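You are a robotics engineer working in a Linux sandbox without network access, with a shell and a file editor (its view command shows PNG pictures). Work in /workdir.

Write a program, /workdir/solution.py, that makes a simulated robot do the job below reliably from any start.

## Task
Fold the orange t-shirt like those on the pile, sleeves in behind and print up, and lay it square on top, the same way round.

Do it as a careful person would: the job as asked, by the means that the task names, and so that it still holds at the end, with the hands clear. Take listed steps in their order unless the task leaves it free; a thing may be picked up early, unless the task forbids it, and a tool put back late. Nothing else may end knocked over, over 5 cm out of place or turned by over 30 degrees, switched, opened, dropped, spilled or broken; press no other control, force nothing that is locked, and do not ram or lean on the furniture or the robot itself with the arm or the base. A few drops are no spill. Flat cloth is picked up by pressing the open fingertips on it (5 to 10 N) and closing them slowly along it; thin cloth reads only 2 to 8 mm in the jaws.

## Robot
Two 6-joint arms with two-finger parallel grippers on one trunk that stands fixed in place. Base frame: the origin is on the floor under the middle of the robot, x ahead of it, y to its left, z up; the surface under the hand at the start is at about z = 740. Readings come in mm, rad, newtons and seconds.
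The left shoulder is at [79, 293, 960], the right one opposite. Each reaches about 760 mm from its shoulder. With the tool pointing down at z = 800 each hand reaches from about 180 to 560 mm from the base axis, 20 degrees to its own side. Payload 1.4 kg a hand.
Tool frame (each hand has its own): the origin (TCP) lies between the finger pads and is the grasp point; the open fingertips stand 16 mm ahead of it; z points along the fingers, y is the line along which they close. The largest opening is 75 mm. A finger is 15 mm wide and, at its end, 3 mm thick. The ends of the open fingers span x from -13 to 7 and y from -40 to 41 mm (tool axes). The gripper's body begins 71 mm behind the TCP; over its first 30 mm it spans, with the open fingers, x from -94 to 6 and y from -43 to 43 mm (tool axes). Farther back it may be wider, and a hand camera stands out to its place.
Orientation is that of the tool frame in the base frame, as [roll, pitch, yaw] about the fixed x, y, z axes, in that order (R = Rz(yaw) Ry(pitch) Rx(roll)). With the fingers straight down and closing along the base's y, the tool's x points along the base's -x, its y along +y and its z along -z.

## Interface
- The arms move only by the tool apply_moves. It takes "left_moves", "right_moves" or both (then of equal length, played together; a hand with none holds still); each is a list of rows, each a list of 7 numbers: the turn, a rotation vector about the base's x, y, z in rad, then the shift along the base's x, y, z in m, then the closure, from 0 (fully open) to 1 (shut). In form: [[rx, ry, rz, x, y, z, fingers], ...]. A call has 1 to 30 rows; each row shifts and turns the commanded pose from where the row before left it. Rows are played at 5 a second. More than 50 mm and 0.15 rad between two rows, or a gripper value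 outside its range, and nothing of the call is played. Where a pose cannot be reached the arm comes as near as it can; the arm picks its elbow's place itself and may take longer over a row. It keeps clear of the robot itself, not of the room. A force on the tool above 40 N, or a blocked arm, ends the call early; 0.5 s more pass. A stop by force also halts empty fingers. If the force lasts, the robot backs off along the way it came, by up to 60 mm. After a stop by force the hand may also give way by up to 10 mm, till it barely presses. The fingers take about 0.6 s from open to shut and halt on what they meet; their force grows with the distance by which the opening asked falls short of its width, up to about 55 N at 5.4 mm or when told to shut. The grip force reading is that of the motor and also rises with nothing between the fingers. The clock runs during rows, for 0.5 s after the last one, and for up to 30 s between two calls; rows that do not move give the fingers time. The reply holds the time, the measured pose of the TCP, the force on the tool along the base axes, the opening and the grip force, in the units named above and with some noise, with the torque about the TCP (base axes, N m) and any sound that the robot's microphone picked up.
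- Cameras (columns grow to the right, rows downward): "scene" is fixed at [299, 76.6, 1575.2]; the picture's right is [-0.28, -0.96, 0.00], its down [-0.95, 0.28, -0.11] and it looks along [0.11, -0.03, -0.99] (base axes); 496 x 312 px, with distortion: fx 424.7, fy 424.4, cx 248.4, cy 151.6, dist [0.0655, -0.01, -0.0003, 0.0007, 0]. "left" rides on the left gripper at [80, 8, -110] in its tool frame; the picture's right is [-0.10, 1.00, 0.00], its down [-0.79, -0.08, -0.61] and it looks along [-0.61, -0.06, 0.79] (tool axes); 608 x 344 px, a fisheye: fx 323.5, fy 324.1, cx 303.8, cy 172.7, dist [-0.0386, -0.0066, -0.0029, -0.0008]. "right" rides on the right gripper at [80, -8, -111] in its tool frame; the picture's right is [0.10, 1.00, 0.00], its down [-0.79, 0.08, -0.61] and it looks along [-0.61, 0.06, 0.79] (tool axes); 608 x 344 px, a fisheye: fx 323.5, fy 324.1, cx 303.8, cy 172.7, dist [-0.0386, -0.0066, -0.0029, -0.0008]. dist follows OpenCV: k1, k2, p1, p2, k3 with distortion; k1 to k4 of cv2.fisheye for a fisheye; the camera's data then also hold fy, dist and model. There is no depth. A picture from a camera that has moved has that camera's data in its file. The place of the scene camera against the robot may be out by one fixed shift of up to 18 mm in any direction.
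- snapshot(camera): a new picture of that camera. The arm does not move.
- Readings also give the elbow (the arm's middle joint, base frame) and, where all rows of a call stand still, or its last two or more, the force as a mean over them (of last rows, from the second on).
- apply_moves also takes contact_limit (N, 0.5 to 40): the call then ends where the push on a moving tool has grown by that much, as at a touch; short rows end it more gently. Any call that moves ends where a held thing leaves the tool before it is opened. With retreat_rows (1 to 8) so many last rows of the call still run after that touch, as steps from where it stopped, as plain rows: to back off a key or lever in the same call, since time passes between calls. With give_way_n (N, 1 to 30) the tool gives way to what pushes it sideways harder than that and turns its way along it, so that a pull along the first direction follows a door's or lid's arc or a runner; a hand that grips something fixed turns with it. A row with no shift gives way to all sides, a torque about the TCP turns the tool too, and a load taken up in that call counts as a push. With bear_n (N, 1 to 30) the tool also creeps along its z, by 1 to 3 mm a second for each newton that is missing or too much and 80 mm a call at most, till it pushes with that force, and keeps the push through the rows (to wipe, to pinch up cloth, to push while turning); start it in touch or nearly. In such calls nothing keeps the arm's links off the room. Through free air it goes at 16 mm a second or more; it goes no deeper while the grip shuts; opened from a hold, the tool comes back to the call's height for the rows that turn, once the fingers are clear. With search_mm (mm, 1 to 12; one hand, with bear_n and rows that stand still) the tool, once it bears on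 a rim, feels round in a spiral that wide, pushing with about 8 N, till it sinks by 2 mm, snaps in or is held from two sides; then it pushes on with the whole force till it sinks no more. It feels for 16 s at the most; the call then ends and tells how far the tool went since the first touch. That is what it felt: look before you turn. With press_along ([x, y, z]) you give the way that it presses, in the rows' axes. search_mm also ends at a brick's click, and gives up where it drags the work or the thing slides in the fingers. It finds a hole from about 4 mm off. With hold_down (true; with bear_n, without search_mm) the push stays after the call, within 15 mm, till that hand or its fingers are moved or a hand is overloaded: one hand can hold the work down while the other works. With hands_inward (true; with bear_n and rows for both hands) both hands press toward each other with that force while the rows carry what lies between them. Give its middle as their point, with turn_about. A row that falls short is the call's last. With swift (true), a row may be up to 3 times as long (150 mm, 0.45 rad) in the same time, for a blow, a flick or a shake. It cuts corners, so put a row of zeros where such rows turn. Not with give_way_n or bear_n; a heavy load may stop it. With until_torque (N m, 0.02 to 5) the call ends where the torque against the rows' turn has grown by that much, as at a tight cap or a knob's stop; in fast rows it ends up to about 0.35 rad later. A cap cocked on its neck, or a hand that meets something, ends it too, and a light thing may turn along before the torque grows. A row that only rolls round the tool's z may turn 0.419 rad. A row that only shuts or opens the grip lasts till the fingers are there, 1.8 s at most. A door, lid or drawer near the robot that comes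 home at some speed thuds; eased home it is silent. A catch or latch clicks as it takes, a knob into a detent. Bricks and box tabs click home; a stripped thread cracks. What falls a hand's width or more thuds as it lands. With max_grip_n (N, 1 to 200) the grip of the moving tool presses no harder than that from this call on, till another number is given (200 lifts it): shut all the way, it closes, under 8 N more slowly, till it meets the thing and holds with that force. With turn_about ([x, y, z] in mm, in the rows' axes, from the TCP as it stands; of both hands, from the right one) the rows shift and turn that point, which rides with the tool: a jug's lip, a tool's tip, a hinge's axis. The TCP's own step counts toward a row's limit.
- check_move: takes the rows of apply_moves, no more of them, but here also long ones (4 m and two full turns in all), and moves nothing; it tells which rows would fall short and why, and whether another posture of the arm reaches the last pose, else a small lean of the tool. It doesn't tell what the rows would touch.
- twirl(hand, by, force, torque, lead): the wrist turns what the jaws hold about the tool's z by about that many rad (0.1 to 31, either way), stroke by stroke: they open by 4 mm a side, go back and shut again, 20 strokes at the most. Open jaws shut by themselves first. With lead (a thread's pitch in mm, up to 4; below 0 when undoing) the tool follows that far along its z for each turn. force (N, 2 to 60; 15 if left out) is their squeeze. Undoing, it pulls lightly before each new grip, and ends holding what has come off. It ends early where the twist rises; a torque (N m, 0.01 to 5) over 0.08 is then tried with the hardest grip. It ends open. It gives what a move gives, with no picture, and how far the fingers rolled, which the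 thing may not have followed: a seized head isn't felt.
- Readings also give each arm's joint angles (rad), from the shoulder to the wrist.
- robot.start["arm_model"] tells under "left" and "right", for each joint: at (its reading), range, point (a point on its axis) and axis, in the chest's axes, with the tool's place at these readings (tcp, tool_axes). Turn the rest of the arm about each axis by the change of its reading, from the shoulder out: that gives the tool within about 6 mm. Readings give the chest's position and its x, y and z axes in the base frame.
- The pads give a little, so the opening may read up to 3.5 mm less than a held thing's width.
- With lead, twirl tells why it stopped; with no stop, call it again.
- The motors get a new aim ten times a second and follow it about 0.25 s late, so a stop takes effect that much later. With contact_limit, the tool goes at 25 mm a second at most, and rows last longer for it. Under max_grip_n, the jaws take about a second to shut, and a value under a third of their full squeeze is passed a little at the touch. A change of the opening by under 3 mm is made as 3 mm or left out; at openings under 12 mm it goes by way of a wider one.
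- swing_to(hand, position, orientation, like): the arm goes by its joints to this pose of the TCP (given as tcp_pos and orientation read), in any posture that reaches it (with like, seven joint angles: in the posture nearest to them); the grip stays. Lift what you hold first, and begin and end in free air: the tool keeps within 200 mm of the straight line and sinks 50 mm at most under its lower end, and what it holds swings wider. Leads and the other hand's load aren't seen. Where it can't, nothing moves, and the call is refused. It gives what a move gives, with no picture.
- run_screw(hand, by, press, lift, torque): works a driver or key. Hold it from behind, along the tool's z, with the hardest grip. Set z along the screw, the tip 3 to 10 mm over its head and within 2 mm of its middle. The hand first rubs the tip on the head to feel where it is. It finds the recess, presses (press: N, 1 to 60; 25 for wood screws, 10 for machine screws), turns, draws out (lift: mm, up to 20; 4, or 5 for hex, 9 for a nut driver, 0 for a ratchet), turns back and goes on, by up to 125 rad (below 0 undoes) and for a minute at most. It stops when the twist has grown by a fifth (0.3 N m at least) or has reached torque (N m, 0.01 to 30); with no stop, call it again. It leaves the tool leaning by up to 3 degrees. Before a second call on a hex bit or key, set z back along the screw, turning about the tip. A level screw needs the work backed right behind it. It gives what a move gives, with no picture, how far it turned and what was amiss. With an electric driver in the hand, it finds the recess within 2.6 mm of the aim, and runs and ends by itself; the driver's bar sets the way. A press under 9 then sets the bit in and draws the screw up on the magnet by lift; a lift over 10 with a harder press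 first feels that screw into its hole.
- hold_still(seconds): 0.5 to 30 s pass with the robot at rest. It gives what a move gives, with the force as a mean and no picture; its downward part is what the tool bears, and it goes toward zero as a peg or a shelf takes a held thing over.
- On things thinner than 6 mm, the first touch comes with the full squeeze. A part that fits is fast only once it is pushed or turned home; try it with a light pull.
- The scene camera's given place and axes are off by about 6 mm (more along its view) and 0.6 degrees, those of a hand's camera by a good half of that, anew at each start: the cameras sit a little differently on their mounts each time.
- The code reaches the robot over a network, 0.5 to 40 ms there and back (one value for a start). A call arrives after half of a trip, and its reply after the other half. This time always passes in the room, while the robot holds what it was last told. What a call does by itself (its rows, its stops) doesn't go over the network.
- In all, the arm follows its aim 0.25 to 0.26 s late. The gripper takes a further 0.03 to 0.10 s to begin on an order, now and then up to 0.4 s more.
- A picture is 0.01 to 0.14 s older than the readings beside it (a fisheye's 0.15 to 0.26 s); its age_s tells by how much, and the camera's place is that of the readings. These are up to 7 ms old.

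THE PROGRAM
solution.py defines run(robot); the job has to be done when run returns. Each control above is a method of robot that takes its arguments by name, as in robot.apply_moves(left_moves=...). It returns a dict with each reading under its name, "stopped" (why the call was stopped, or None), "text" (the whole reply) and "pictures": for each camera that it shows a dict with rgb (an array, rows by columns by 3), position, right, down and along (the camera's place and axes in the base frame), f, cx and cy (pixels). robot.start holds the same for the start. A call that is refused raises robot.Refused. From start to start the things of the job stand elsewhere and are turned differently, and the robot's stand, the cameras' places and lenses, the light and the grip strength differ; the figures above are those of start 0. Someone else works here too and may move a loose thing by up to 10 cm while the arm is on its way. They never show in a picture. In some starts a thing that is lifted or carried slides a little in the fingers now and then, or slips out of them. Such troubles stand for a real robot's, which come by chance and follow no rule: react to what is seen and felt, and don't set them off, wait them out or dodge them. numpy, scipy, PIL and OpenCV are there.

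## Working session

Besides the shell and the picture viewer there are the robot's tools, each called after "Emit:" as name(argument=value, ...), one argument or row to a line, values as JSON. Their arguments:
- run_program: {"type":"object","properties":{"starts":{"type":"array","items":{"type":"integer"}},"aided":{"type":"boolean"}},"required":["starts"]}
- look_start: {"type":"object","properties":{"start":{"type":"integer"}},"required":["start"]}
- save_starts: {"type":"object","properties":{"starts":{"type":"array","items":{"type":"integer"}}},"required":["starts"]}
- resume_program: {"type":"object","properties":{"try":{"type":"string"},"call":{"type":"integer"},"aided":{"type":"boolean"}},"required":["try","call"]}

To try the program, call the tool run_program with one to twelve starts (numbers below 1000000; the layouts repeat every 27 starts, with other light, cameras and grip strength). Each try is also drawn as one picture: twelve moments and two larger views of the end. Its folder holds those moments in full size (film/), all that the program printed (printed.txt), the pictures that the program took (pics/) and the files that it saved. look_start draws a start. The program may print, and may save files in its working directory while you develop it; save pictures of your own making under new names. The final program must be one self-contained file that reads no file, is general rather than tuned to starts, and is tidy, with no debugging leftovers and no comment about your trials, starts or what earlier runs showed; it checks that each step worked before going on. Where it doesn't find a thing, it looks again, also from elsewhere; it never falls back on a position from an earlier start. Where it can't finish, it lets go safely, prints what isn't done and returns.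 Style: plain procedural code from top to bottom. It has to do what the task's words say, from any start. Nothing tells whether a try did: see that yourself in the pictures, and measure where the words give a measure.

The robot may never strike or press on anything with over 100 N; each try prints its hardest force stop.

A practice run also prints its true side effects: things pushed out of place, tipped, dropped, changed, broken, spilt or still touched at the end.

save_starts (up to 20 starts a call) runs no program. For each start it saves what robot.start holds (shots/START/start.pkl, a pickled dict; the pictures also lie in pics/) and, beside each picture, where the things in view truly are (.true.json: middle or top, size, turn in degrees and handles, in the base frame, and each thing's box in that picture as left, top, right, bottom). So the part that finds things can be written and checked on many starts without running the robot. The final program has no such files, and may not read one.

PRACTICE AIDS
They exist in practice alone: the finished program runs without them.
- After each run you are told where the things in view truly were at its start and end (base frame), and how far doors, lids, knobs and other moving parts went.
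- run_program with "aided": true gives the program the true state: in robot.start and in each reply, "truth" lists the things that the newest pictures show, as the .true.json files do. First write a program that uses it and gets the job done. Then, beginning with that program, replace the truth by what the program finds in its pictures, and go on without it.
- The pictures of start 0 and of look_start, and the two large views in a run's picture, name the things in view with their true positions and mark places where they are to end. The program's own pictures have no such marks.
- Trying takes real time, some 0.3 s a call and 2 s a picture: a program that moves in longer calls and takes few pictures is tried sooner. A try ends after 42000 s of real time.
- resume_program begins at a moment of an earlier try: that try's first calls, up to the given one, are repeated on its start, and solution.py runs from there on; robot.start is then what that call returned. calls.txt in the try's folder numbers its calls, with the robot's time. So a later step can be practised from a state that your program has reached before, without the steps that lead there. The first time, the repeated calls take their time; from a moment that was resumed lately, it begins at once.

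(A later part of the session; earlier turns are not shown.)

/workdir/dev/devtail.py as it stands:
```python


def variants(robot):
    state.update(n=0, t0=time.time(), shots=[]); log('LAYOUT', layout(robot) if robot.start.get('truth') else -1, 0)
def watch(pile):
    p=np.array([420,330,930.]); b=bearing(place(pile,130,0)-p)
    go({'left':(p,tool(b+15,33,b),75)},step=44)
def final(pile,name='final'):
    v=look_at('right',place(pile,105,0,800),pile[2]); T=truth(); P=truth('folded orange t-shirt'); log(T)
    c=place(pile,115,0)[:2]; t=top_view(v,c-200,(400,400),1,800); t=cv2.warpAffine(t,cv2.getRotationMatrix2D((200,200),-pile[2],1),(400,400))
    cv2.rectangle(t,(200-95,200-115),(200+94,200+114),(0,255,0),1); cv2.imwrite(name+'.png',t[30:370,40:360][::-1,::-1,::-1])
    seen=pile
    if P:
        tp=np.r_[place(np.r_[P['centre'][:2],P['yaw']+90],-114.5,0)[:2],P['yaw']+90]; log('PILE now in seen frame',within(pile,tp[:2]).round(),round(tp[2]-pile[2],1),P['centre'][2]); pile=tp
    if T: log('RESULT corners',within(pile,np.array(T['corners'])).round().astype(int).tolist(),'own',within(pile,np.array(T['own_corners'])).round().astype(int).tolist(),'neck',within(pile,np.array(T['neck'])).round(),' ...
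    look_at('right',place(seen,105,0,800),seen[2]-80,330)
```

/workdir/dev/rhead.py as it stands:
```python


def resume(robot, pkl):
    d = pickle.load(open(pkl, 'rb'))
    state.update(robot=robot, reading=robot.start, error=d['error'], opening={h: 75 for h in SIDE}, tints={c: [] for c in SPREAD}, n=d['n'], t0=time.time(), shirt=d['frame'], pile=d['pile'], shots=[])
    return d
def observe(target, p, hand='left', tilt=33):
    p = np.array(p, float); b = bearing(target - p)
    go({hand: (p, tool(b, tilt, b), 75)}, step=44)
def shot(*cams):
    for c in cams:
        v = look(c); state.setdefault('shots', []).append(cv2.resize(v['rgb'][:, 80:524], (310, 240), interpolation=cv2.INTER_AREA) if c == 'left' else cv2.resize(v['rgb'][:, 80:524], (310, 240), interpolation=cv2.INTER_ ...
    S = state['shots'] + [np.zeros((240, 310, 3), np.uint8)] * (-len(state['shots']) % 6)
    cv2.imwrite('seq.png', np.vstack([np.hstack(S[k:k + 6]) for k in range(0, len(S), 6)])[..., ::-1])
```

```bash
cd /workdir/dev; ls -la | head -80; wc -l core.py grasp.py main.py devtail.py rhead.py devhead.py ../solution.py; cat mk.sh
```

```text
total 656
drwxr-xr-x 20 agent agent  4096 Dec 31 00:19 .
drwxr-xr-x  9 agent agent  4096 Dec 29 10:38 ..
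-rw-r--r--  1 agent agent   407 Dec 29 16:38 aft.py
-rw-r--r--  1 agent agent   355 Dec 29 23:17 big.py
-rw-r--r--  1 agent agent   967 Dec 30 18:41 bt.py
-rw-r--r--  1 agent agent   678 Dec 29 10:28 cal1.py
-rw-r--r--  1 agent agent  3173 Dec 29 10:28 cal2.py
-rw-r--r--  1 agent agent  1249 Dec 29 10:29 cal3.py
-rw-r--r--  1 agent agent  1984 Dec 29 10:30 cal4.py
-rw-r--r--  1 agent agent  1111 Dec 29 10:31 cal5.py
-rw-r--r--  1 agent agent  2012 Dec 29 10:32 cal6.py
-rw-r--r--  1 agent agent  1560 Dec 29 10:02 cam.py
-rw-r--r--  1 agent agent   688 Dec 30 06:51 cl.py
-rw-r--r--  1 agent agent   971 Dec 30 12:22 cl2.py
-rw-r--r--  1 agent agent   902 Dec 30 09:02 clz.py
-rw-r--r--  1 agent agent 24454 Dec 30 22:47 core.py
-rw-r--r--  1 agent agent  1073 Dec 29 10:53 crop.py
-rw-r--r--  1 agent agent  1104 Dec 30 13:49 crp.py
-rw-r--r--  1 agent agent   784 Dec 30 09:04 ctraj.py
-rw-r--r--  1 agent agent  1832 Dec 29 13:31 devhead.py
-rw-r--r--  1 agent agent  1182 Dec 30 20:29 devtail.py
-rw-r--r--  1 agent agent   640 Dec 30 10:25 dry.py
-rw-r--r--  1 agent agent   650 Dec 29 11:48 dry8.py
-rw-r--r--  1 agent agent   651 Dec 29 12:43 dry9.py
-rw-r--r--  1 agent agent   713 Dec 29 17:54 dryr.py
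-rw-r--r--  1 agent agent  1093 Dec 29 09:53 e1.py
-rw-r--r--  1 agent agent   769 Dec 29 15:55 e10.py
-rw-r--r--  1 agent agent  1171 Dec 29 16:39 e11.py
-rw-r--r--  1 agent agent   181 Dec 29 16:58 e12.py
-rw-r--r--  1 agent agent  3118 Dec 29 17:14 e13.py
-rw-r--r--  1 agent agent  2597 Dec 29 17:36 e14.py
-rw-r--r--  1 agent agent  2042 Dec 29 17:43 e15.py
-rw-r--r--  1 agent agent   149 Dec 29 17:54 e16.py
-rw-r--r--  1 agent agent   146 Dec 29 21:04 e17.py
-rw-r--r--  1 agent agent  1651 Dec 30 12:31 e18.py
-rw-r--r--  1 agent agent  2816 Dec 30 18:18 e19.py
-rw-r--r--  1 agent agent  1166 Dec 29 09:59 e2.py
-rw-r--r--  1 agent agent  1430 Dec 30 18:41 e20.py
-rw-r--r--  1 agent agent  1578 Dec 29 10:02 e3.py
-rw-r--r--  1 agent agent  3035 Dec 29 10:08 e4.py
-rw-r--r--  1 agent agent  1932 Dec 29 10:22 e5.py
-rw-r--r--  1 agent agent  2256 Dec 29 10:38 e6.py
-rw-r--r--  1 agent agent  7337 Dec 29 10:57 e7.py
-rw-r--r--  1 agent agent 10646 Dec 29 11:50 e8.py
-rw-r--r--  1 agent agent  9878 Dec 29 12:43 e9.py
-rw-r--r--  1 agent agent   459 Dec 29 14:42 ends.py
-rw-r--r--  1 agent agent  1100 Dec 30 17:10 ext.py
-rw-r--r--  1 agent agent  1828 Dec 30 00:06 fake.py
-rw-r--r--  1 agent agent  1702 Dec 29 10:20 fit1.py
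-rw-r--r--  1 agent agent   722 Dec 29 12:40 fitL.py
-rw-r--r--  1 agent agent  2480 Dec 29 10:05 fitbody.py
-rw-r--r--  1 agent agent  1167 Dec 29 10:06 fitbody2.py
-rw-r--r--  1 agent agent  1033 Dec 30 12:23 gap.py
-rw-r--r--  1 agent agent   618 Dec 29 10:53 gr.py
-rw-r--r--  1 agent agent 13186 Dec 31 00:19 grasp.py
-rw-r--r--  1 agent agent  1985 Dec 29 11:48 grasp_old.py
-rw-r--r--  1 agent agent  1358 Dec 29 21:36 half.py
-rw-r--r--  1 agent agent   768 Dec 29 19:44 hem.py
-rw-r--r--  1 agent agent  1759 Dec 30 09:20 hem2.py
-rw-r--r--  1 agent agent  1663 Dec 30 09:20 hem3.py
-rw-r--r--  1 agent agent  2238 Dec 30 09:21 hem4.py
-rw-r--r--  1 agent agent  1700 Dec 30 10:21 hemgrip.py
-rw-r--r--  1 agent agent  1083 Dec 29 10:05 ik.py
-rw-r--r--  1 agent agent  1271 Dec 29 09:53 kin.py
-rw-r--r--  1 agent agent   595 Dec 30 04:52 lay.py
-rw-r--r--  1 agent agent  1869 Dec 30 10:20 layq.py
-rwxr-xr-x  1 agent agent    55 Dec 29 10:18 lg.sh
-rw-r--r--  1 agent agent  2926 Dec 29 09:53 lib0.py
-rw-r--r--  1 agent agent  4999 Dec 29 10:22 lib1.py
-rw-r--r--  1 agent agent  1141 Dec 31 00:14 lift.py
-rw-r--r--  1 agent agent 20619 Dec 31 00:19 main.py
-rw-r--r--  1 agent agent 17150 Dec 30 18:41 main_norun.py
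-rw-r--r--  1 agent agent    92 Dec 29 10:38 mk.sh
-rw-r--r--  1 agent agent   134 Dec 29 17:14 mkr.sh
-rw-r--r--  1 agent agent   659 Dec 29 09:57 mont.py
-rw-r--r--  1 agent agent   445 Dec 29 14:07 obs.py
-rw-r--r--  1 agent agent  1325 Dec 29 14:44 offl.py
drwxr-xr-x  2 agent agent  4096 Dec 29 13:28 old11
drwxr-xr-x  2 agent agent  4096 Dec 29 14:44 old13
   501 core.py
   254 grasp.py
   399 main.py
    16 devtail.py
    14 rhead.py
    28 devhead.py
  1212 ../solution.py
  2424 total
cd /workdir/dev; cat devhead.py "$@" > ../solution.py; python3 -m py_compile ../solution.py
```

```bash
cd /workdir/dev; cat core.py
```

```text
import cv2
import numpy as np
from scipy import ndimage
from scipy.interpolate import BPoly
from scipy.optimize import least_squares
from scipy.spatial.transform import Rotation

SIDE = {'left': 1, 'right': -1}
HAND = {1: 'left', -1: 'right'}
UP = np.array([0., 0., 1.])
TIP = np.array([-3., 0., 16.])      # middle of the fingertips in the tool frame
TABLE = 740.
PILE_TOP = TABLE + 42
LENGTH, WIDTH = 229., 189.          # of a folded shirt
FLOWER = 83.                        # from a folded shirt's fold edge to the middle of its flower
SIDE_FOLD = 99.                     # from the shirt's middle to the line about which a side is turned in
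HEM_FOLD = 365.                     # how far along the shirt its hem is carried
CLASP_DEPTH = 63.                   # how far the fingers reach into the open end of the folded shirt
ALL_LAYERS = 5.3                    # the least that the jaws read with every layer of it between them
SWERVE = 1 / 2000                   # how far a pushed pile can be steered off its arc, over the square of its travel
TOLERANCE = 25.
TABLE_TINT = np.array([-.24, 0, .16])   # logarithm of the table's red, green and blue over its green

# Heights of the foot and of the top of the cloth's edge.
FLAT, STRIP, PACKET, PILE = TABLE + np.array([(3, 3), (5, 12), (7, 23), (8, 32)])

# Outlines of an open and of a folded shirt, as (along toward the collar, across from the middle).
HALF_SHIRT = np.array([(0, 167), (257, 167), (247, 205), (341, 257), (397, 167), (439, 72), (453, 55), (439, 22)], float)
HALF_FOLDED = np.array([(3, 45), (14, 82), (50, 88), (207, 91), (224, 48), (214, 14)], float)
SHIRT, FOLDED = (np.vstack([half * [1, -1], half[::-1]]) for half in (HALF_SHIRT, HALF_FOLDED))

# Expected size of the errors: camera shift and turn, then for an arm its six joint offsets and its shift.
SPREAD = {'scene': np.array([12, 12, 15, .6, .6, .6]),
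          'left': np.array([2, 2, 2, .5, .4, .4, .6, .5, .8, 3, 2, 3, 20, 6, 6])}
SPREAD['right'] = SPREAD['left']

state = {}


class Trouble(Exception):
    """A step cannot be finished."""


# ---------------------------------------------------------------- geometry

def turn(axis, degrees):
    return cv2.Rodrigues(np.radians(degrees) * np.asarray(axis, float))[0]


def heading(degrees):
    return np.array([np.cos(np.radians(degrees)), np.sin(np.radians(degrees)), 0.])


def bearing(vector):
    return np.degrees(np.arctan2(vector[1], vector[0]))


def lean(axes, tilt, toward):
    """Tilt a tool so that its fingers point toward the given bearing."""
    return turn(heading(toward - 90), tilt) @ axes


def tool(yaw=0., tilt=0., toward=0.):
    """Tool axes with the fingers down and the camera on the side opposite to yaw."""
    return lean(turn(UP, yaw) @ np.diag([-1., 1., -1.]), tilt, toward)


def place(frame, along, across, z=TABLE):
    """The point with these coordinates in a frame (x, y, yaw) on the table."""
    return np.array([frame[0], frame[1], z]) + along * heading(frame[2]) + across * heading(frame[2] + 90)


def within(frame, points):
    """The (along, across) coordinates of points in a frame."""
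    return (np.asarray(points)[..., :2] - frame[:2]) @ turn(UP, frame[2])[:2, :2]


def box(length, width):
    return np.array([(0, -.5), (1, -.5), (1, .5), (0, .5)]) * [length, width]


def wrapped(degrees):
    return (degrees + 180) % 360 - 180


# ---------------------------------------------------------------- the arms

def arm_base(hand):
    return np.array([60., 300. * SIDE[hand], 960.])


def joints(hand, tip, axes):
    """A point on each joint's axis, and the axes, for a tool pose as the motors read it."""
    wrist = tip - axes @ (TIP + [44, 0, 166.3])
    base = arm_base(hand)
    out = heading(bearing(wrist - base))
    across = np.cross(UP, out)
    link = axes[:, 2] - across * (axes[:, 2] @ across)
    link /= np.linalg.norm(link)
    shoulder, forearm_end = base + 20 * out, wrist - 74 * link
    span = np.linalg.norm(forearm_end - shoulder)
    line = (forearm_end - shoulder) / span
    part = (264 ** 2 - 252.2 ** 2 + span ** 2) / (2 * span)
    elbow = shoulder + part * line + np.sqrt(max(264 ** 2 - part ** 2, 0)) * np.cross(line, across)
    return (np.array([base, shoulder, elbow, forearm_end, wrist, wrist]),
            np.array([UP, across, across, across, np.cross(link, across), axes[:, 2]]))


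def arm_error(posture, error):
    """The turn and shift that take what the motors read to where it truly is."""
    rotation, shift = np.eye(3), error[12:15]
    for point, axis, offset in zip(*posture, error[6:12]):
        step = turn(axis, offset)
        rotation, shift = rotation @ step, shift + rotation @ (point - step @ point)
    return rotation, shift


def read_pose(hand):
    axes = Rotation.from_euler('xyz', state['reading'][hand + '_orientation']).as_matrix()
    return np.array(state['reading'][hand + '_tcp_pos']) + axes @ TIP, axes


def pose(hand):
    """Where the fingertips truly are."""
    tip, axes = read_pose(hand)
    rotation, shift = arm_error(joints(hand, tip, axes), state['error'][hand])
    return rotation @ tip + shift, rotation @ axes


def as_read(hand, tip, axes):
    """What the motors must read for the fingertips to be truly at this pose."""
    read = tip, axes
    for _ in range(2):
        rotation, shift = arm_error(joints(hand, *read), state['error'][hand])
        read = rotation.T @ (tip - shift), rotation.T @ axes
    return read


def shortfall(hand, tip, axes):
    """By how much a pose overtaxes the arm's length or the bend of its wrist."""
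    points, directions = joints(hand, *as_read(hand, tip, axes))
    forearm, link = np.diff(points[2:5], axis=0)
    wrist_bend = np.degrees(np.arctan2(np.cross(link, forearm) @ directions[1], forearm @ link))
    return max(np.linalg.norm(points[3] - points[1]) - 494, -98 - wrist_bend, wrist_bend - 70)


def in_reach(hand, tip, axes):
    return shortfall(hand, tip, axes) < 0


def wrist_roll(hand, tip, axes):
    return bearing(-joints(hand, *as_read(hand, tip, axes))[1][4] @ axes)


def within_roll(hand, tip, axes, limit=111):
    """The tool's axes, rolled back as far as the range of the wrist's last joint demands."""
    for _ in range(3):
        roll = wrist_roll(hand, tip, axes)
        axes = axes @ turn(UP, roll - np.clip(roll, -limit, limit))
    return axes


def turn_between(hand, start, end):
    """The rotation vector from one pose to another, the way round that the wrist's last joint can follow."""
    spin = Rotation.from_matrix(end[1] @ start[1].T).as_rotvec()
    if abs(wrist_roll(hand, (start[0] + end[0]) / 2, cv2.Rodrigues(spin / 2)[0] @ start[1])) > 135:
        return spin * (1 - 2 * np.pi / np.linalg.norm(spin))
    return spin


def reaching(hand, tip, axes, toward=None):
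    """The pose with the tool leaned just far enough to be in reach: first toward a bearing, then along the arm.

    The fingers always point somewhat downward. Where no such lean will do, gives the one that comes nearest."""
    outward, tried = bearing(tip - arm_base(hand)), []
    for tilt in range(80):
        first = 0 if toward is None else min(tilt, 32)
        leaned = within_roll(hand, tip, lean(lean(axes, first, toward or 0), tilt - first, outward))
        if tried and (tried[-1][0] < 0 or leaned[2, 2] > -.28):
            break
        tried.append((shortfall(hand, tip, leaned), tilt, leaned))
    return tip, min(tried)[2]


def free_yaw(hand, tip, yaw, limit=103):
    """The nearest yaw that the wrist's last joint allows at a place."""
    arm = bearing(tip - arm_base(hand))
    return arm + np.clip(yaw - arm, -limit, limit)


def move(ways, step=40., rows=1, **options):
    """Take each hand through its list of (tip, axes, opening); None keeps a value."""
    at = {hand: (*pose(hand), state['opening'][hand]) for hand in ways}
    paths = {hand: [(*read_pose(hand), None)] for hand in ways}
    for goals in zip(*ways.values()):
        ends = {hand: tuple(old if new is None else new for old, new in zip(at[hand], goal))
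                for hand, goal in zip(ways, goals)}
        turns = {hand: turn_between(hand, at[hand], ends[hand]) for hand in ways}
        count = int(np.ceil(max([rows] + [np.linalg.norm(ends[hand][0] - at[hand][0]) / step for hand in ways]
                                + [np.linalg.norm(t) / .125 for t in turns.values()])))
        for hand, (tip, axes, opening) in at.items():
            for k in np.arange(1, count + 1) / count:
                read = as_read(hand, tip + k * (ends[hand][0] - tip), cv2.Rodrigues(k * turns[hand])[0] @ axes)
                paths[hand].append((*read, opening + k * (ends[hand][2] - opening)))
        at = ends
    moves = {hand: [np.r_[Rotation.from_matrix(b[1] @ a[1].T).as_rotvec(),
                          (b[0] - b[1] @ TIP - a[0] + a[1] @ TIP) / 1000, np.clip(1 - b[2] / 75, 0, 1)].tolist()
                    for a, b in zip(path, path[1:])] for hand, path in paths.items()}
    for first in range(0, max(map(len, moves.values())), 30):
        part = {hand: rows_of[first:first + 30] for hand, rows_of in moves.items()}
        state['reading'] = state['robot'].apply_moves(**{hand + '_moves': r for hand, r in part.items()}, **options)
        trace(at, part)  #DEV
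        for hand, rows_of in part.items():
            state['opening'][hand] = 75 * (1 - rows_of[-1][6])
        if state['reading']['stopped'] and 'bear_n' not in options:
            raise Trouble(f"a move was stopped ({state['reading']['stopped']})")


def go(goals, **options):
    move({hand: [goal] for hand, goal in goals.items()}, **options)


def rest():
    state['reading'] = state['robot'].hold_still(seconds=.5)
    state['n'] += 1  #DEV


def park(hands=tuple(SIDE)):
    """Lift the hands and take them to their own sides, out of the scene camera's view."""
    ways = {}
    for hand in hands:
        tip, axes = pose(hand)
        above = np.array([max(tip[0], 280), tip[1], max(tip[2], 870)])
        ways[hand] = [(*reaching(hand, above, axes), None),
                      (np.array([280., 440. * SIDE[hand], 930.]), tool(20 * SIDE[hand]), 75)]
    move(ways, step=44)


def let_go():
    """Open the fingers where they are and take the hands away."""
    for _ in range(3):
        try:
            go({hand: (None, None, max(state['opening'][hand], 30)) for hand in SIDE}, rows=3)
            return park()
        except Trouble as trouble:
            print('While letting go:', trouble)


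# ---------------------------------------------------------------- seeing

def balanced(camera, rgb):
    """The picture without its camera's colour cast, judged by the table, which is the bluest thing in view."""
    pixels = cv2.blur(rgb, (5, 5))[::4, ::4].reshape(-1, 3) + 4.
    brightness = pixels.sum(1)
    tints = np.log(pixels / pixels[:, 1:2])[brightness >= min(150, np.median(brightness))]
    blueness = tints[:, 2] - tints[:, 0]
    state['tints'][camera].append(np.median(tints[blueness >= np.percentile(blueness, 85)], 0))
    return np.clip(rgb * np.exp(TABLE_TINT - np.median(state['tints'][camera], 0)), 0, 255).astype(np.uint8)


def colours(rgb):
    """The smoothed picture and its masks of orange cloth and of blue table."""
    image = cv2.GaussianBlur(rgb.astype(np.float32), (0, 0), .7) + 4
    red, green, blue = image.transpose(2, 0, 1)
    return image, (red > 1.3 * green) & (red > 1.6 * blue) & (red > 45), (blue > 1.2 * red) & (blue > 30)


def cloth_edges(rgb):
    """Pixels where cloth meets table, to a fraction of a pixel, and the directions out of the cloth."""
    image, cloth, table = colours(rgb)
    cloth = cv2.morphologyEx(cloth.astype(np.uint8), cv2.MORPH_OPEN, np.ones((3, 3), np.uint8))
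    contours = cv2.findContours(cloth, cv2.RETR_EXTERNAL, cv2.CHAIN_APPROX_NONE)[0]
    pixels = np.vstack([c[::3, 0] for c in contours if len(c) > 40] + [np.zeros((0, 2), int)])
    slope = np.gradient(cv2.GaussianBlur(cloth.astype(np.float32), (0, 0), 2))
    outward = -np.stack(slope[::-1], -1)[pixels[:, 1], pixels[:, 0]]
    outward /= np.linalg.norm(outward, axis=1, keepdims=True) + 1e-9
    steps = np.arange(-4, 9.1, .5)
    probes = (pixels[:, None] + steps[:, None] * outward[:, None]).transpose(2, 0, 1)[::-1]
    on_cloth, on_table, redness = (ndimage.map_coordinates(layer.astype(np.float32), probes, order=1)
                                   for layer in (cloth, table, image[..., 0] - image[..., 2]))
    beside, past_shadow = on_table[:, 16:19].min(1) > .5, on_table[:, -3:].min(1) > .5
    clean = (on_cloth[:, :3].min(1) > .5) & (on_cloth[:, 16:19].max(1) < .5) & (beside | past_shadow)
    redness = redness[:, :19]
    inside, outside = redness[:, :3].mean(1, keepdims=True), redness[:, -3:].mean(1, keepdims=True)
    depth = np.clip((redness - outside) / np.maximum(inside - outside, 1), 0, 1).sum(1, keepdims=True)
    return (pixels + (steps[0] - .25 + depth / 2) * outward)[clean], outward[clean]


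def rays(picture, pixels):
    """The directions of pixels in the camera's own axes."""
    if not len(pixels):
        return np.zeros((0, 3))
    matrix = np.array([[picture['f'], 0, picture['cx']], [0, picture['fy'], picture['cy']], [0, 0, 1.]])
    undistort = cv2.fisheye.undistortPoints if picture['model'] == 'fisheye' else cv2.undistortPoints
    flat = undistort(np.asarray(pixels, float).reshape(-1, 1, 2), matrix, np.array(picture['dist'], float))
    return np.c_[flat[:, 0], np.ones(len(flat))]


def look(camera):
    """Take a picture and note its cloth edges and the arm's posture."""
    reply = state['robot'].snapshot(camera=camera)
    state['n'] += 1; state['truth'] = reply.get('truth')  #DEV
    view = dict(reply['pictures'][camera], camera=camera)
    view['rgb'] = balanced(camera, view['rgb'])
    view['axes'] = np.array([view['right'], view['down'], view['along']]).T
    pixels, outward = cloth_edges(view['rgb'])
    view['edge'], view['next'] = rays(view, pixels), rays(view, pixels + outward[:, ::-1] * [-1, 1])
    if camera in SIDE:
        view['posture'] = joints(camera, *read_pose(camera))
    return view


def camera_pose(view, errors=None):
    error = (errors or state['error'])[view['camera']]
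    position, axes = view['position'] + view['axes'] @ error[:3], view['axes'] @ turn(error[3:6], 1)
    if view['camera'] in SIDE:
        rotation, shift = arm_error(view['posture'], error)
        position, axes = rotation @ position + shift, rotation @ axes
    return position, axes


def on_level(camera, directions, z):
    """Where a camera's rays meet the level plane at height z."""
    position, axes = camera
    directions = directions @ axes.T
    return position[:2] + directions[:, :2] * (z - position[2]) / np.minimum(directions[:, 2:], -.05)


def edge_heights(view, levels):
    """The height of each edge point: an edge that faces the camera shows its foot, any other its top."""
    camera = camera_pose(view)
    points, beside = (on_level(camera, view[name], levels[0]) for name in ('edge', 'next'))
    tangent, sight = beside - points, points - camera[0][:2]
    return np.where(tangent[:, :1] * sight[:, 1:] > tangent[:, 1:] * sight[:, :1], levels[1], levels[0])


def edge_points(view, frame, levels):
    """A view's cloth edges and their outward normals in a frame, and how far each point can be trusted."""
    camera, z = camera_pose(view), edge_heights(view, levels)
    points, beside = (within(frame, on_level(camera, view[name], z)) for name in ('edge', 'next'))
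    normals = (beside - points)[:, ::-1] * [-1, 1] / (np.linalg.norm(beside - points, axis=1, keepdims=True) + 1e-9)
    distance = np.hypot(np.linalg.norm(points - within(frame, camera[0]), axis=1), camera[0][2] - z[:, 0])
    trust = np.full(len(points), .7) if view['camera'] == 'scene' else (distance < 520) * 250 / np.maximum(distance, 200)
    return points, normals, trust


def seen_edges(views, frame, levels):
    """The trusted edge points of several views in a frame, and their normals."""
    points, normals, trust = map(np.concatenate, zip(*(edge_points(view, frame, levels) for view in views)))
    return points[trust > 0], normals[trust > 0]


def edge_offset(views, point, outward, levels, window=30, gate=35):
    """How far beyond a point, along the bearing outward, the cloth's edge is seen; None where there is none."""
    points, normals = seen_edges(views, np.r_[point[:2], outward], levels)
    near = (abs(points[:, 0]) < 35) & (abs(points[:, 1]) < window) & (normals[:, 0] > .75)
    if near.sum() < 4:
        return None
    points, normals = points[near], normals[near]
    offset = np.median(points[:, 0] + points[:, 1] * np.median(normals[:, 1] / normals[:, 0]))
    return offset if abs(offset) < gate else None


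def top_view(view, corner, shape, cell, z):
    """The picture redrawn as seen from straight above: rows along x, columns along y, black where unseen."""
    position, axes = camera_pose(view)
    grid = np.stack([*(np.indices(shape) * cell + np.reshape(corner, (2, 1, 1))), np.full(shape, z)], -1)
    local = ((grid - position) @ axes).reshape(-1, 1, 3)
    ahead = local[..., 2] > .45 * np.linalg.norm(local, axis=2)
    matrix = np.array([[view['f'], 0, view['cx']], [0, view['fy'], view['cy']], [0, 0, 1.]])
    project = cv2.fisheye.projectPoints if view['model'] == 'fisheye' else cv2.projectPoints
    pixels = project(local, np.zeros(3), np.zeros(3), matrix, np.array(view['dist'], float))[0]
    pixels = np.where(ahead[..., None], pixels, -9).reshape(*shape, 2).astype(np.float32)
    return cv2.remap(view['rgb'], pixels, None, cv2.INTER_LINEAR)


def match_outline(views, outline, guess, levels, reach=140, spin=40):
    """The frame near a guess in which an outline covers most cloth and least table."""
    middle, cell = (outline.min(0) + outline.max(0)) / 2, 5.
    radius = int(np.linalg.norm(outline - middle, axis=1).max() / cell) + 7
    size = radius + int(reach / cell)
    corner = place(guess, *middle)[:2] - size * cell
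    votes = np.zeros((2 * size + 1,) * 2, np.float32)
    for view in views:
        _, cloth, table = colours(top_view(view, corner, votes.shape, cell, np.mean(levels)))
        votes += cloth.astype(np.float32) - table
    best_score, best = 0, None
    for yaw in guess[2] + np.arange(-spin, spin + 1, 4):
        polygon = np.round((outline - middle) @ turn(UP, -yaw)[:2, :2] / cell + radius).astype(np.int32)
        mask = cv2.fillPoly(np.zeros((2 * radius + 1,) * 2, np.uint8), [polygon[:, ::-1]], 1)
        rim = cv2.dilate(mask, np.ones((11, 11), np.uint8)) - mask
        scores = cv2.matchTemplate(np.sign(votes), mask.astype(np.float32) - rim, cv2.TM_CCORR)
        _, score, _, (column, row) = cv2.minMaxLoc(scores)
        if score > max(best_score, .3 * mask.sum()):
            best_score, best = score, np.r_[corner + (np.array([row, column]) + radius) * cell, yaw]
    if best is None:
        raise Trouble('the shirt was not found')
    return np.r_[place(best, *-middle)[:2], best[2]]


def nearest_sides(points, normals, outline):
    """For each edge point the nearest side of an outline that faces its way: distance, a point on it, its normal."""
    sides = np.roll(outline, -1, 0) - outline
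    facing = np.c_[sides[:, 1], -sides[:, 0]] / np.linalg.norm(sides, axis=1, keepdims=True)
    offsets = points[:, None] - outline
    share = np.clip((offsets * sides).sum(2) / (sides * sides).sum(1), 0, 1)
    gaps = np.linalg.norm(offsets - share[..., None] * sides, axis=2) + 1000 * (normals @ facing.T < .8)
    nearest = gaps.argmin(1)
    return gaps.min(1), outline[nearest], facing[nearest]


def fit_outline(views, outline, frame, levels, calibrate=(), gates=(25, 12, 8)):
    """Refine an outline's frame, and the errors of the named cameras, on the edges seen.

    Also gives the share of the edge points near the outline that lie on it."""
    cuts = np.cumsum([3] + [len(SPREAD[name]) for name in calibrate])
    for gate in np.repeat(gates, 2):
        pairs, all_gaps = [], []
        for view in views:
            points, normals, trust = edge_points(view, frame, levels)
            gaps, anchors, facing = nearest_sides(points, normals, outline)
            weight = trust * (gaps < gate) / np.hypot(1, 4 * gaps / gate)
            pairs.append((view, edge_heights(view, levels), anchors, facing, weight))
            all_gaps.append(gaps[trust > 0])

        def misfit(x):
            errors = dict(state['error'], **dict(zip(calibrate, np.split(x, cuts)[1:])))
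            terms = [5 * errors[name] / SPREAD[name] for name in calibrate] + [.02 * (x[:3] - frame)]
            for view, z, anchors, facing, weight in pairs:
                points = within(x[:3], on_level(camera_pose(view, errors), view['edge'], z))
                terms.append(weight * ((points - anchors) * facing).sum(1))
            return np.concatenate(terms)

        x = least_squares(misfit, np.concatenate([frame] + [state['error'][name] for name in calibrate]), max_nfev=4).x
        frame = x[:3]
        state['error'].update(zip(calibrate, np.split(x, cuts)[1:]))
    gaps = np.concatenate(all_gaps)
    return frame, (gaps < 6).sum() / max((gaps < 40).sum(), 40)


def measure(views, frame, length, width, levels):
    """The frame, length and width of the folded cloth, from a rough guess of them."""
    for gates in ((50, 35), (25,)):
        frame = fit_outline(views, box(length, width), frame, levels, gates=gates)[0]
        middles = (length, 0), (length / 2, width / 2), (0, 0), (length / 2, -width / 2)
        far, left, near, right = (edge_offset(views, place(frame, *middle), frame[2] + 90 * k, levels, 70) or 0
                                  for k, middle in enumerate(middles))
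        frame = np.r_[place(frame, -near, (left - right) / 2)[:2], frame[2]]
        length, width = length + far + near, width + left + right
    log('MEASURE', frame, round(length), round(width))  #DEV
    return frame, length, width


def find_print(view, near, reach=150, yaw=None):
    """The frame of the folded shirt that lies print up near a point, or None. Its lettering tells an unknown yaw."""
    corner, cell = near[:2] - 400, 2.5
    image, cloth, table = colours(top_view(view, corner, (320, 320), cell, near[2]))
    if not cloth.any():
        return None
    light = ~cloth & ~table & (image[..., 1] > 1.25 * np.median(image[cloth][:, 1]))
    holes, count = ndimage.label(ndimage.binary_fill_holes(cloth) & ~cloth)
    flowers = [corner + cell * np.argwhere(holes == k).mean(0) for k in range(1, count + 1)
               if 2500 < light[holes == k].sum() * cell ** 2 < 9000]
    distances = [np.linalg.norm(flower - near[:2]) for flower in flowers]
    if min(distances, default=np.inf) > reach:
        return None
    flower = flowers[np.argmin(distances)]
    if yaw is None:
        letters = corner + cell * np.argwhere(light & ndimage.binary_dilation(cloth, iterations=3)) - flower
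        letters = letters[abs(np.linalg.norm(letters, axis=1) - 82) < 24]
        yaw = bearing(-letters.mean(0)) if len(letters) > 30 else 0.
    return np.r_[flower - FLOWER * heading(yaw)[:2], yaw]


def look_at(hand, target, yaw, distance=400.):
    """Look down at a point with a hand's camera, from as near the given yaw as the arm allows."""
    toward = bearing(target - arm_base(hand))
    for swerve, tilt in ((swerve, tilt) for swerve in range(0, 130, 12) for tilt in range(0, 55, 3)):
        axes = lean(tool(free_yaw(hand, target, yaw + SIDE[hand] * swerve)), tilt, toward)
        tip = target + axes @ (np.array([-83, 0, 126.]) - distance * np.array([-.51, 0, .86]))
        if in_reach(hand, tip, axes) and tip[0] > 240:
            break
    go({hand: (tip, axes, 75)}, step=44)
    rest()
    return look(hand)


def look_over(frame, along):
    """Views of a place on the shirt, by the nearer hand's camera and, with the hand away, by the scene camera."""
    target = place(frame, along, 0)
    hand = 'left' if target[1] > -40 else 'right'
    view = look_at(hand, target, frame[2] - 90 * SIDE[hand])
    park([hand])
    return [view, look('scene')]


def check_unmoved(before):
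    """Make sure that the cloth lies where an earlier picture of the scene camera shows it."""
    (_, cloth, table), (_, cloth_now, table_now) = colours(before['rgb']), colours(look('scene')['rgb'])
    if min(ndimage.binary_erosion(change).sum() for change in (cloth & table_now, table & cloth_now)) > 40:
        raise Trouble('the cloth has been moved')
```

```bash
cd /workdir/dev; cat grasp.py
```

```text
# ---------------------------------------------------------------- handling cloth

def pressing(force):
    return dict(bear_n=force, press_along=[0, 0, -1])


def touch_down(hands, force):
    """Lower the fingertips till they bear on what lies under them."""
    for _ in range(3):
        heights = {hand: pose(hand)[0][2] for hand in hands}
        go(dict.fromkeys(hands, (None, None, None)), rows=5, **pressing(force))
        if all(heights[hand] - pose(hand)[0][2] < 3 for hand in hands):
            return


def holds(hand):
    return state['opening'][hand] < 1 and state['reading'][hand + '_opening'] > .8


def sighted(hand, point, edges, levels):
    """A point moved onto the cloth's edges, given by their outward bearings, as the hand's camera now sees them."""
    view = look(hand)
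    for gate in 35, 15:
        for edge in edges:
            log('   offset', hand, edge_offset([view], point, edge, levels, gate=gate))  #DEV
            point = point + heading(edge) * (edge_offset([view], point, edge, levels, gate=gate) or 0)
    return point


def scoop(grasps, levels, inset, scene, opening=45.):
    """Take cloth by an edge or a corner, given as hand: (point, the edges' outward bearings, tool axes).

    The inner finger pins the cloth while the outer one slides in from the bare table and stands the edge up.
    Gives the points on the edge as they were last seen, and where the fingertips closed."""
    points = {hand: point for hand, (point, _, _) in grasps.items()}
    hands, outward, tools = list(grasps), {}, {}
    for hand, (point, edges, axes) in grasps.items():
        outward[hand] = heading(bearing(axes[:, 1])) * np.sign(axes[:, 1] @ heading(np.mean(edges)))
        along_edge = np.cross(UP, outward[hand])
        along_edge *= np.sign(along_edge @ (point - arm_base(hand)))
        for tip in (point - outward[hand] * inset, point + outward[hand] * (opening / 2 - inset) + UP * 20):
            axes = reaching(hand, tip, axes, bearing(along_edge))[1]
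        tools[hand] = axes

    def above(height):
        return {hand: (points[hand] + outward[hand] * (opening / 2 - inset) + UP * height, tools[hand], opening)
                for hand in hands}

    thickness = (levels[1] - levels[0]) / 2
    go({hand: (*reaching(hand, tip, axes), opening) for hand, (tip, axes, _) in above(85 + thickness).items()}, step=44)
    for repeat in range(3):
        go(above(50 + thickness))
        go(above(34 + thickness))
        if not repeat:
            check_unmoved(scene)
        points.update({hand: sighted(hand, points[hand], grasps[hand][1], levels) for hand in hands})
        go(above(12))
        touch_down(hands, 6)
        go({hand: (pose(hand)[0] - outward[hand] * (opening / 2 - 1), None, 0) for hand in hands}, rows=5, **pressing(6))
        for hand in hands: log('   held', hand, round((points[hand] - pose(hand)[0]) @ outward[hand]), state['reading'][hand + '_opening'])  #DEV
        hands = [hand for hand in hands if not holds(hand)]
        if not hands:
            tips = {hand: pose(hand)[0] for hand in grasps}
            go({hand: (tip + UP * 26, None, 0) for hand, tip in tips.items()})
            return points, tips
        go({hand: (pose(hand)[0] + UP * 40, None, 20) for hand in hands})
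        inset += 4
    raise Trouble('the cloth could not be picked up')


def creep(goals):
    """Push fingertips along the table to their goals, in steps too short for friction to jam them."""
    starts, ordered = {hand: pose(hand)[0] for hand in goals}, dict.fromkeys(goals, 0)
    for _ in range(14):
        steps = {}
        for hand, goal in goals.items():
            tip, forward = pose(hand)[0], heading(bearing(goal - starts[hand]))
            gone, ahead = (tip - starts[hand]) @ forward, (goal - tip) * [1, 1, 0]
            lag = 0 if state['reading']['stopped'] else ordered[hand] - gone
            if lag > 11 or ahead @ forward > 5:
                step = (4 - lag) * forward if lag > 11 else ahead * min(1, min(14, 21 - lag) / np.linalg.norm(ahead))
                ordered[hand] = gone + lag + step @ forward
                steps[hand] = tip + step, None, None
            log('   creep', hand, round(gone), round(lag), state['reading'][hand + '_ft_force'])  #DEV
        if not steps:
            return
        go(steps, step=5, rows=3, **pressing(2))


def lying(hand, corner, away):
    """Tool axes, one finger under the other, that point low into the packet at a corner and reach all the way in.

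    They are toed in and canted, so that the two grippers' bodies keep clear of each other."""
    toward, tips = away - 18 * SIDE[hand], [corner + 15 * UP + depth * heading(away) for depth in (0, CLASP_DEPTH)]
    inward = toward - 90 * SIDE[hand]
    options = [within_roll(hand, tips[0], lean(tool(inward, 15, inward), tilt, toward)) for tilt in (62, 60, 58, 56, 64, 66)]
    return next((axes for axes in options if all(in_reach(hand, tip, axes) for tip in tips)), options[0])


def clasp(grasps, away, scene, opening=57.):
    """Take all layers of the packet at both near corners, given as hand: (corner, its edges' bearings, tool axes).

    The tools lie low, and their lower fingers slide in along the table like spatulas, the last part while they shut.
    Gives the corners as they were last seen, and where the fingertips closed."""
    corners = {hand: corner for hand, (corner, _, _) in grasps.items()}
    lower = {hand: -opening / 2 * axes[:, 1] * np.sign(axes[2, 1]) for hand, (_, _, axes) in grasps.items()}
    hands, run_up, last_part = list(grasps), 31, 26

    def lower_finger_at(hand, depth, inset, height):
        return corners[hand] + depth * heading(away) - inset * heading(grasps[hand][1][1]) + UP * height - lower[hand]

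    def above(height):
        return {hand: (lower_finger_at(hand, -run_up, 21, height), grasps[hand][2], opening) for hand in hands}

    for repeat, depth in enumerate(CLASP_DEPTH + np.array([0, 7, 11])):
        if repeat:      # a layer was missed: draw the fingers right out before opening them wide
            go({hand: (None, None, 14) for hand in hands}, rows=2)
            go({hand: (lower_finger_at(hand, -run_up, 24, 14) + .7 * lower[hand], None, 14) for hand in hands}, step=12)
        else:
            go(above(100), step=44)
        for height in 64, 48:
            go(above(height), step=44)
        if not repeat:
            check_unmoved(scene)
        corners.update({hand: sighted(hand, corners[hand], grasps[hand][1][:1], PACKET) for hand in hands})
        go(above(16), step=12)
        touch_down(hands, 4)
        shot(*SIDE)  #DEV
        creep({hand: lower_finger_at(hand, depth - last_part, 24, 0) for hand in hands})
        shot(*SIDE)  #DEV
        go({hand: (pose(hand)[0] + lower[hand] * [1, 1, .62] + last_part * heading(away), None, 0) for hand in hands},
           rows=7, **pressing(2))
        if any(state['reading'][hand + '_opening'] > 14 for hand in hands):
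            go({hand: (None, None, 0) for hand in hands}, rows=4)
        shot(*SIDE)  #DEV
        for hand in SIDE: log('   held', hand, within(np.r_[corners[hand][:2], away], pose(hand)[0]).round(), state['reading'][hand + '_opening'])  #DEV
        hands = [hand for hand in hands if state['reading'][hand + '_opening'] < ALL_LAYERS]
        if not hands:
            break
    if not all(map(holds, SIDE)):
        raise Trouble('the cloth could not be picked up')
    return corners, {hand: pose(hand)[0] for hand in SIDE}


def check_layers():
    """With the packet's end just lifted, make sure that no layer has stayed behind under a lower finger."""
    rest()
    for hand, side in SIDE.items():
        view = look(hand)
        below = side * (view['cx'] - np.nonzero(colours(view['rgb'])[1])[1]) / view['f']
        log('   below', hand, ((below > .21) & (below < .4)).sum())  #DEV
        if ((below > .21) & (below < .4)).sum() > 500:
            raise Trouble('the fingers missed the bottom layer')


def arc(start, end, top, count=12):
    """Points from start to end that climb to the height top and come down gently, so that cloth lies out flat."""
    shares = np.linspace(0, 1, count + 1)[1:]
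    span = np.linalg.norm((end - start)[:2])
    points = start + shares[:, None] * (end - start)
    points[:, 2] = np.minimum(top, np.minimum(start[2] + span * shares, end[2] + .6 * span * (1 - shares)))
    return points


def carry(ways, toward=None, opening=0, rows=1):
    """Take each hand through its list of (tip, axes), leaned as its reach demands; shut fingers must keep their hold."""
    move({hand: [(*reaching(hand, tip, axes, toward), opening) for tip, axes in way] for hand, way in ways.items()},
         step=44, rows=rows)
    if not opening and not all(map(holds, ways)):
        raise Trouble('the cloth slipped out of the fingers')


def lay_down(ways, onward, sweep, toward=None):
    """Carry cloth to the end of its way and open the fingers as they slide on, which strokes the held edge flat."""
    for part in (slice(-2), slice(-2, None)):
        carry({hand: way[part] for hand, way in ways.items()}, toward)
    if len(ways) > 1: shot(*ways); log(truth()); log('TOP',truth('folded orange t-shirt'))  #DEV
    for steps in ([14 * onward, sweep * onward], [(sweep - 5) * onward + 75 * UP]):
        carry({hand: [(way[-1][0] + step, way[-1][1]) for step in steps] for hand, way in ways.items()}, toward, 28, 2)


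def put_back(starts, onward, sweep):
    """After a slip or a miss, lay what the hands still hold back to where they took it, given as hand: (tip, axes)."""
    ways = {hand: [(point, axes) for point in arc(pose(hand)[0], tip, tip[2] + 90)]
            for hand, (tip, axes) in starts.items() if holds(hand)}
    if ways:
        lay_down(ways, onward, sweep)


def slide(hand, start, end, spin):
    """Press the open fingertips on something flat at one point and slide it to another, turning it on the way."""
    first, last = (point - arm_base(hand) for point in (start, end))
    farther = np.linalg.norm(last) - np.linalg.norm(first)
    roll = (bearing(last) - bearing(first) - spin) * np.clip(.5 + farther / 200, .1, .9)    # least where the arm is long
    yaw = bearing(first) + np.clip(roll, -103, 103)

    def bearing_down(point, share):
        facing = yaw + share * spin
        return reaching(hand, point, tool(facing), facing if heading(facing) @ (point - arm_base(hand)) > 0 else None)

    for height in 70, 6:
        go({hand: (*bearing_down(start + UP * height, 0), 75)}, step=44)
    go({hand: (None, None, None)}, rows=6, **pressing(4))
    shift, lag = (end - start) * [1, 1, 0], np.zeros(3)
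    start = pose(hand)[0]
    for shares in np.array_split(np.linspace(0, 1, 10)[1:], [4, 8]):
        level = start * [1, 1, 0] + UP * pose(hand)[0][2]
        way = [(*bearing_down(level + share * shift, share), None) for share in shares]
        move({hand: way}, step=15, **pressing(4))
        lag += (way[-1][0] - pose(hand)[0]) * [1, 1, 0]
    go({hand: (pose(hand)[0] - lag + UP * 12, None, None)}, rows=2)
    tip, axes = pose(hand)
    move({hand: [(*reaching(hand, tip + UP * 50, axes), None),
                 (*reaching(hand, tip + UP * 110 - 50 * heading(bearing(last)), axes), None)]})


def shove(hand, frames, side):
    """Push the pile by one of its sides through a list of frames, with both open fingertips low on its bottom shirt.

    Goes as far as the wrist can follow, and gives the frame reached."""
    travel = np.linalg.norm(np.diff(frames[:, :2], axis=0), axis=1).sum()
    bend = np.radians(frames[-1, 2] - frames[0, 2]) / max(travel, 150)
    along = LENGTH / 2 - 5 - side * np.clip(9000 * bend, -25, 25)
    ways = []
    for face, tilt in (180, 6), (0, 40):
        way = []
        for frame in frames:
            toward = frame[2] - 90 * side
            tip, axes = place(frame, along, side * (WIDTH / 2 + 7), TABLE + 10), tool(toward + face, tilt, toward)
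            if not np.allclose(within_roll(hand, tip, axes), axes):
                break
            way.append(reaching(hand, tip, axes))
        ways.append(way)
    way = max(ways, key=len)
    if len(way) < 2:
        raise Trouble('the side of the pile is out of reach')
    first, last = (side * heading(frame[2] + 90) for frame in (frames[0], frames[len(way) - 1]))
    for height in 120, 30, 5:
        go({hand: (*reaching(hand, way[0][0] + 32 * first + UP * height, way[0][1]), 75)}, step=44)
    touch_down([hand], 3)
    goal = level = pose(hand)[0][2] + 5
    for part in [[0], *np.array_split(np.arange(1, len(way)), 1 + len(way) // 4), [-1]]:
        move({hand: [(np.r_[way[k][0][:2], level], way[k][1], 75) for k in part]}, step=15)
        tip = pose(hand)[0]
        if (tip - way[part[-1]][0]) @ first > 12:       # held back by the table: go higher
            level = goal = max(goal, tip[2] + 5)
        else:                                           # rise by half only, lest the fingers ride up the pile
            level = min(goal, (goal + tip[2]) / 2)
    shot('left', hand)  #DEV
    for height in 6, 120:
        go({hand: (*reaching(hand, way[-1][0] + 28 * last + UP * height, way[-1][1]), 75)})
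    return frames[len(way) - 1]
```

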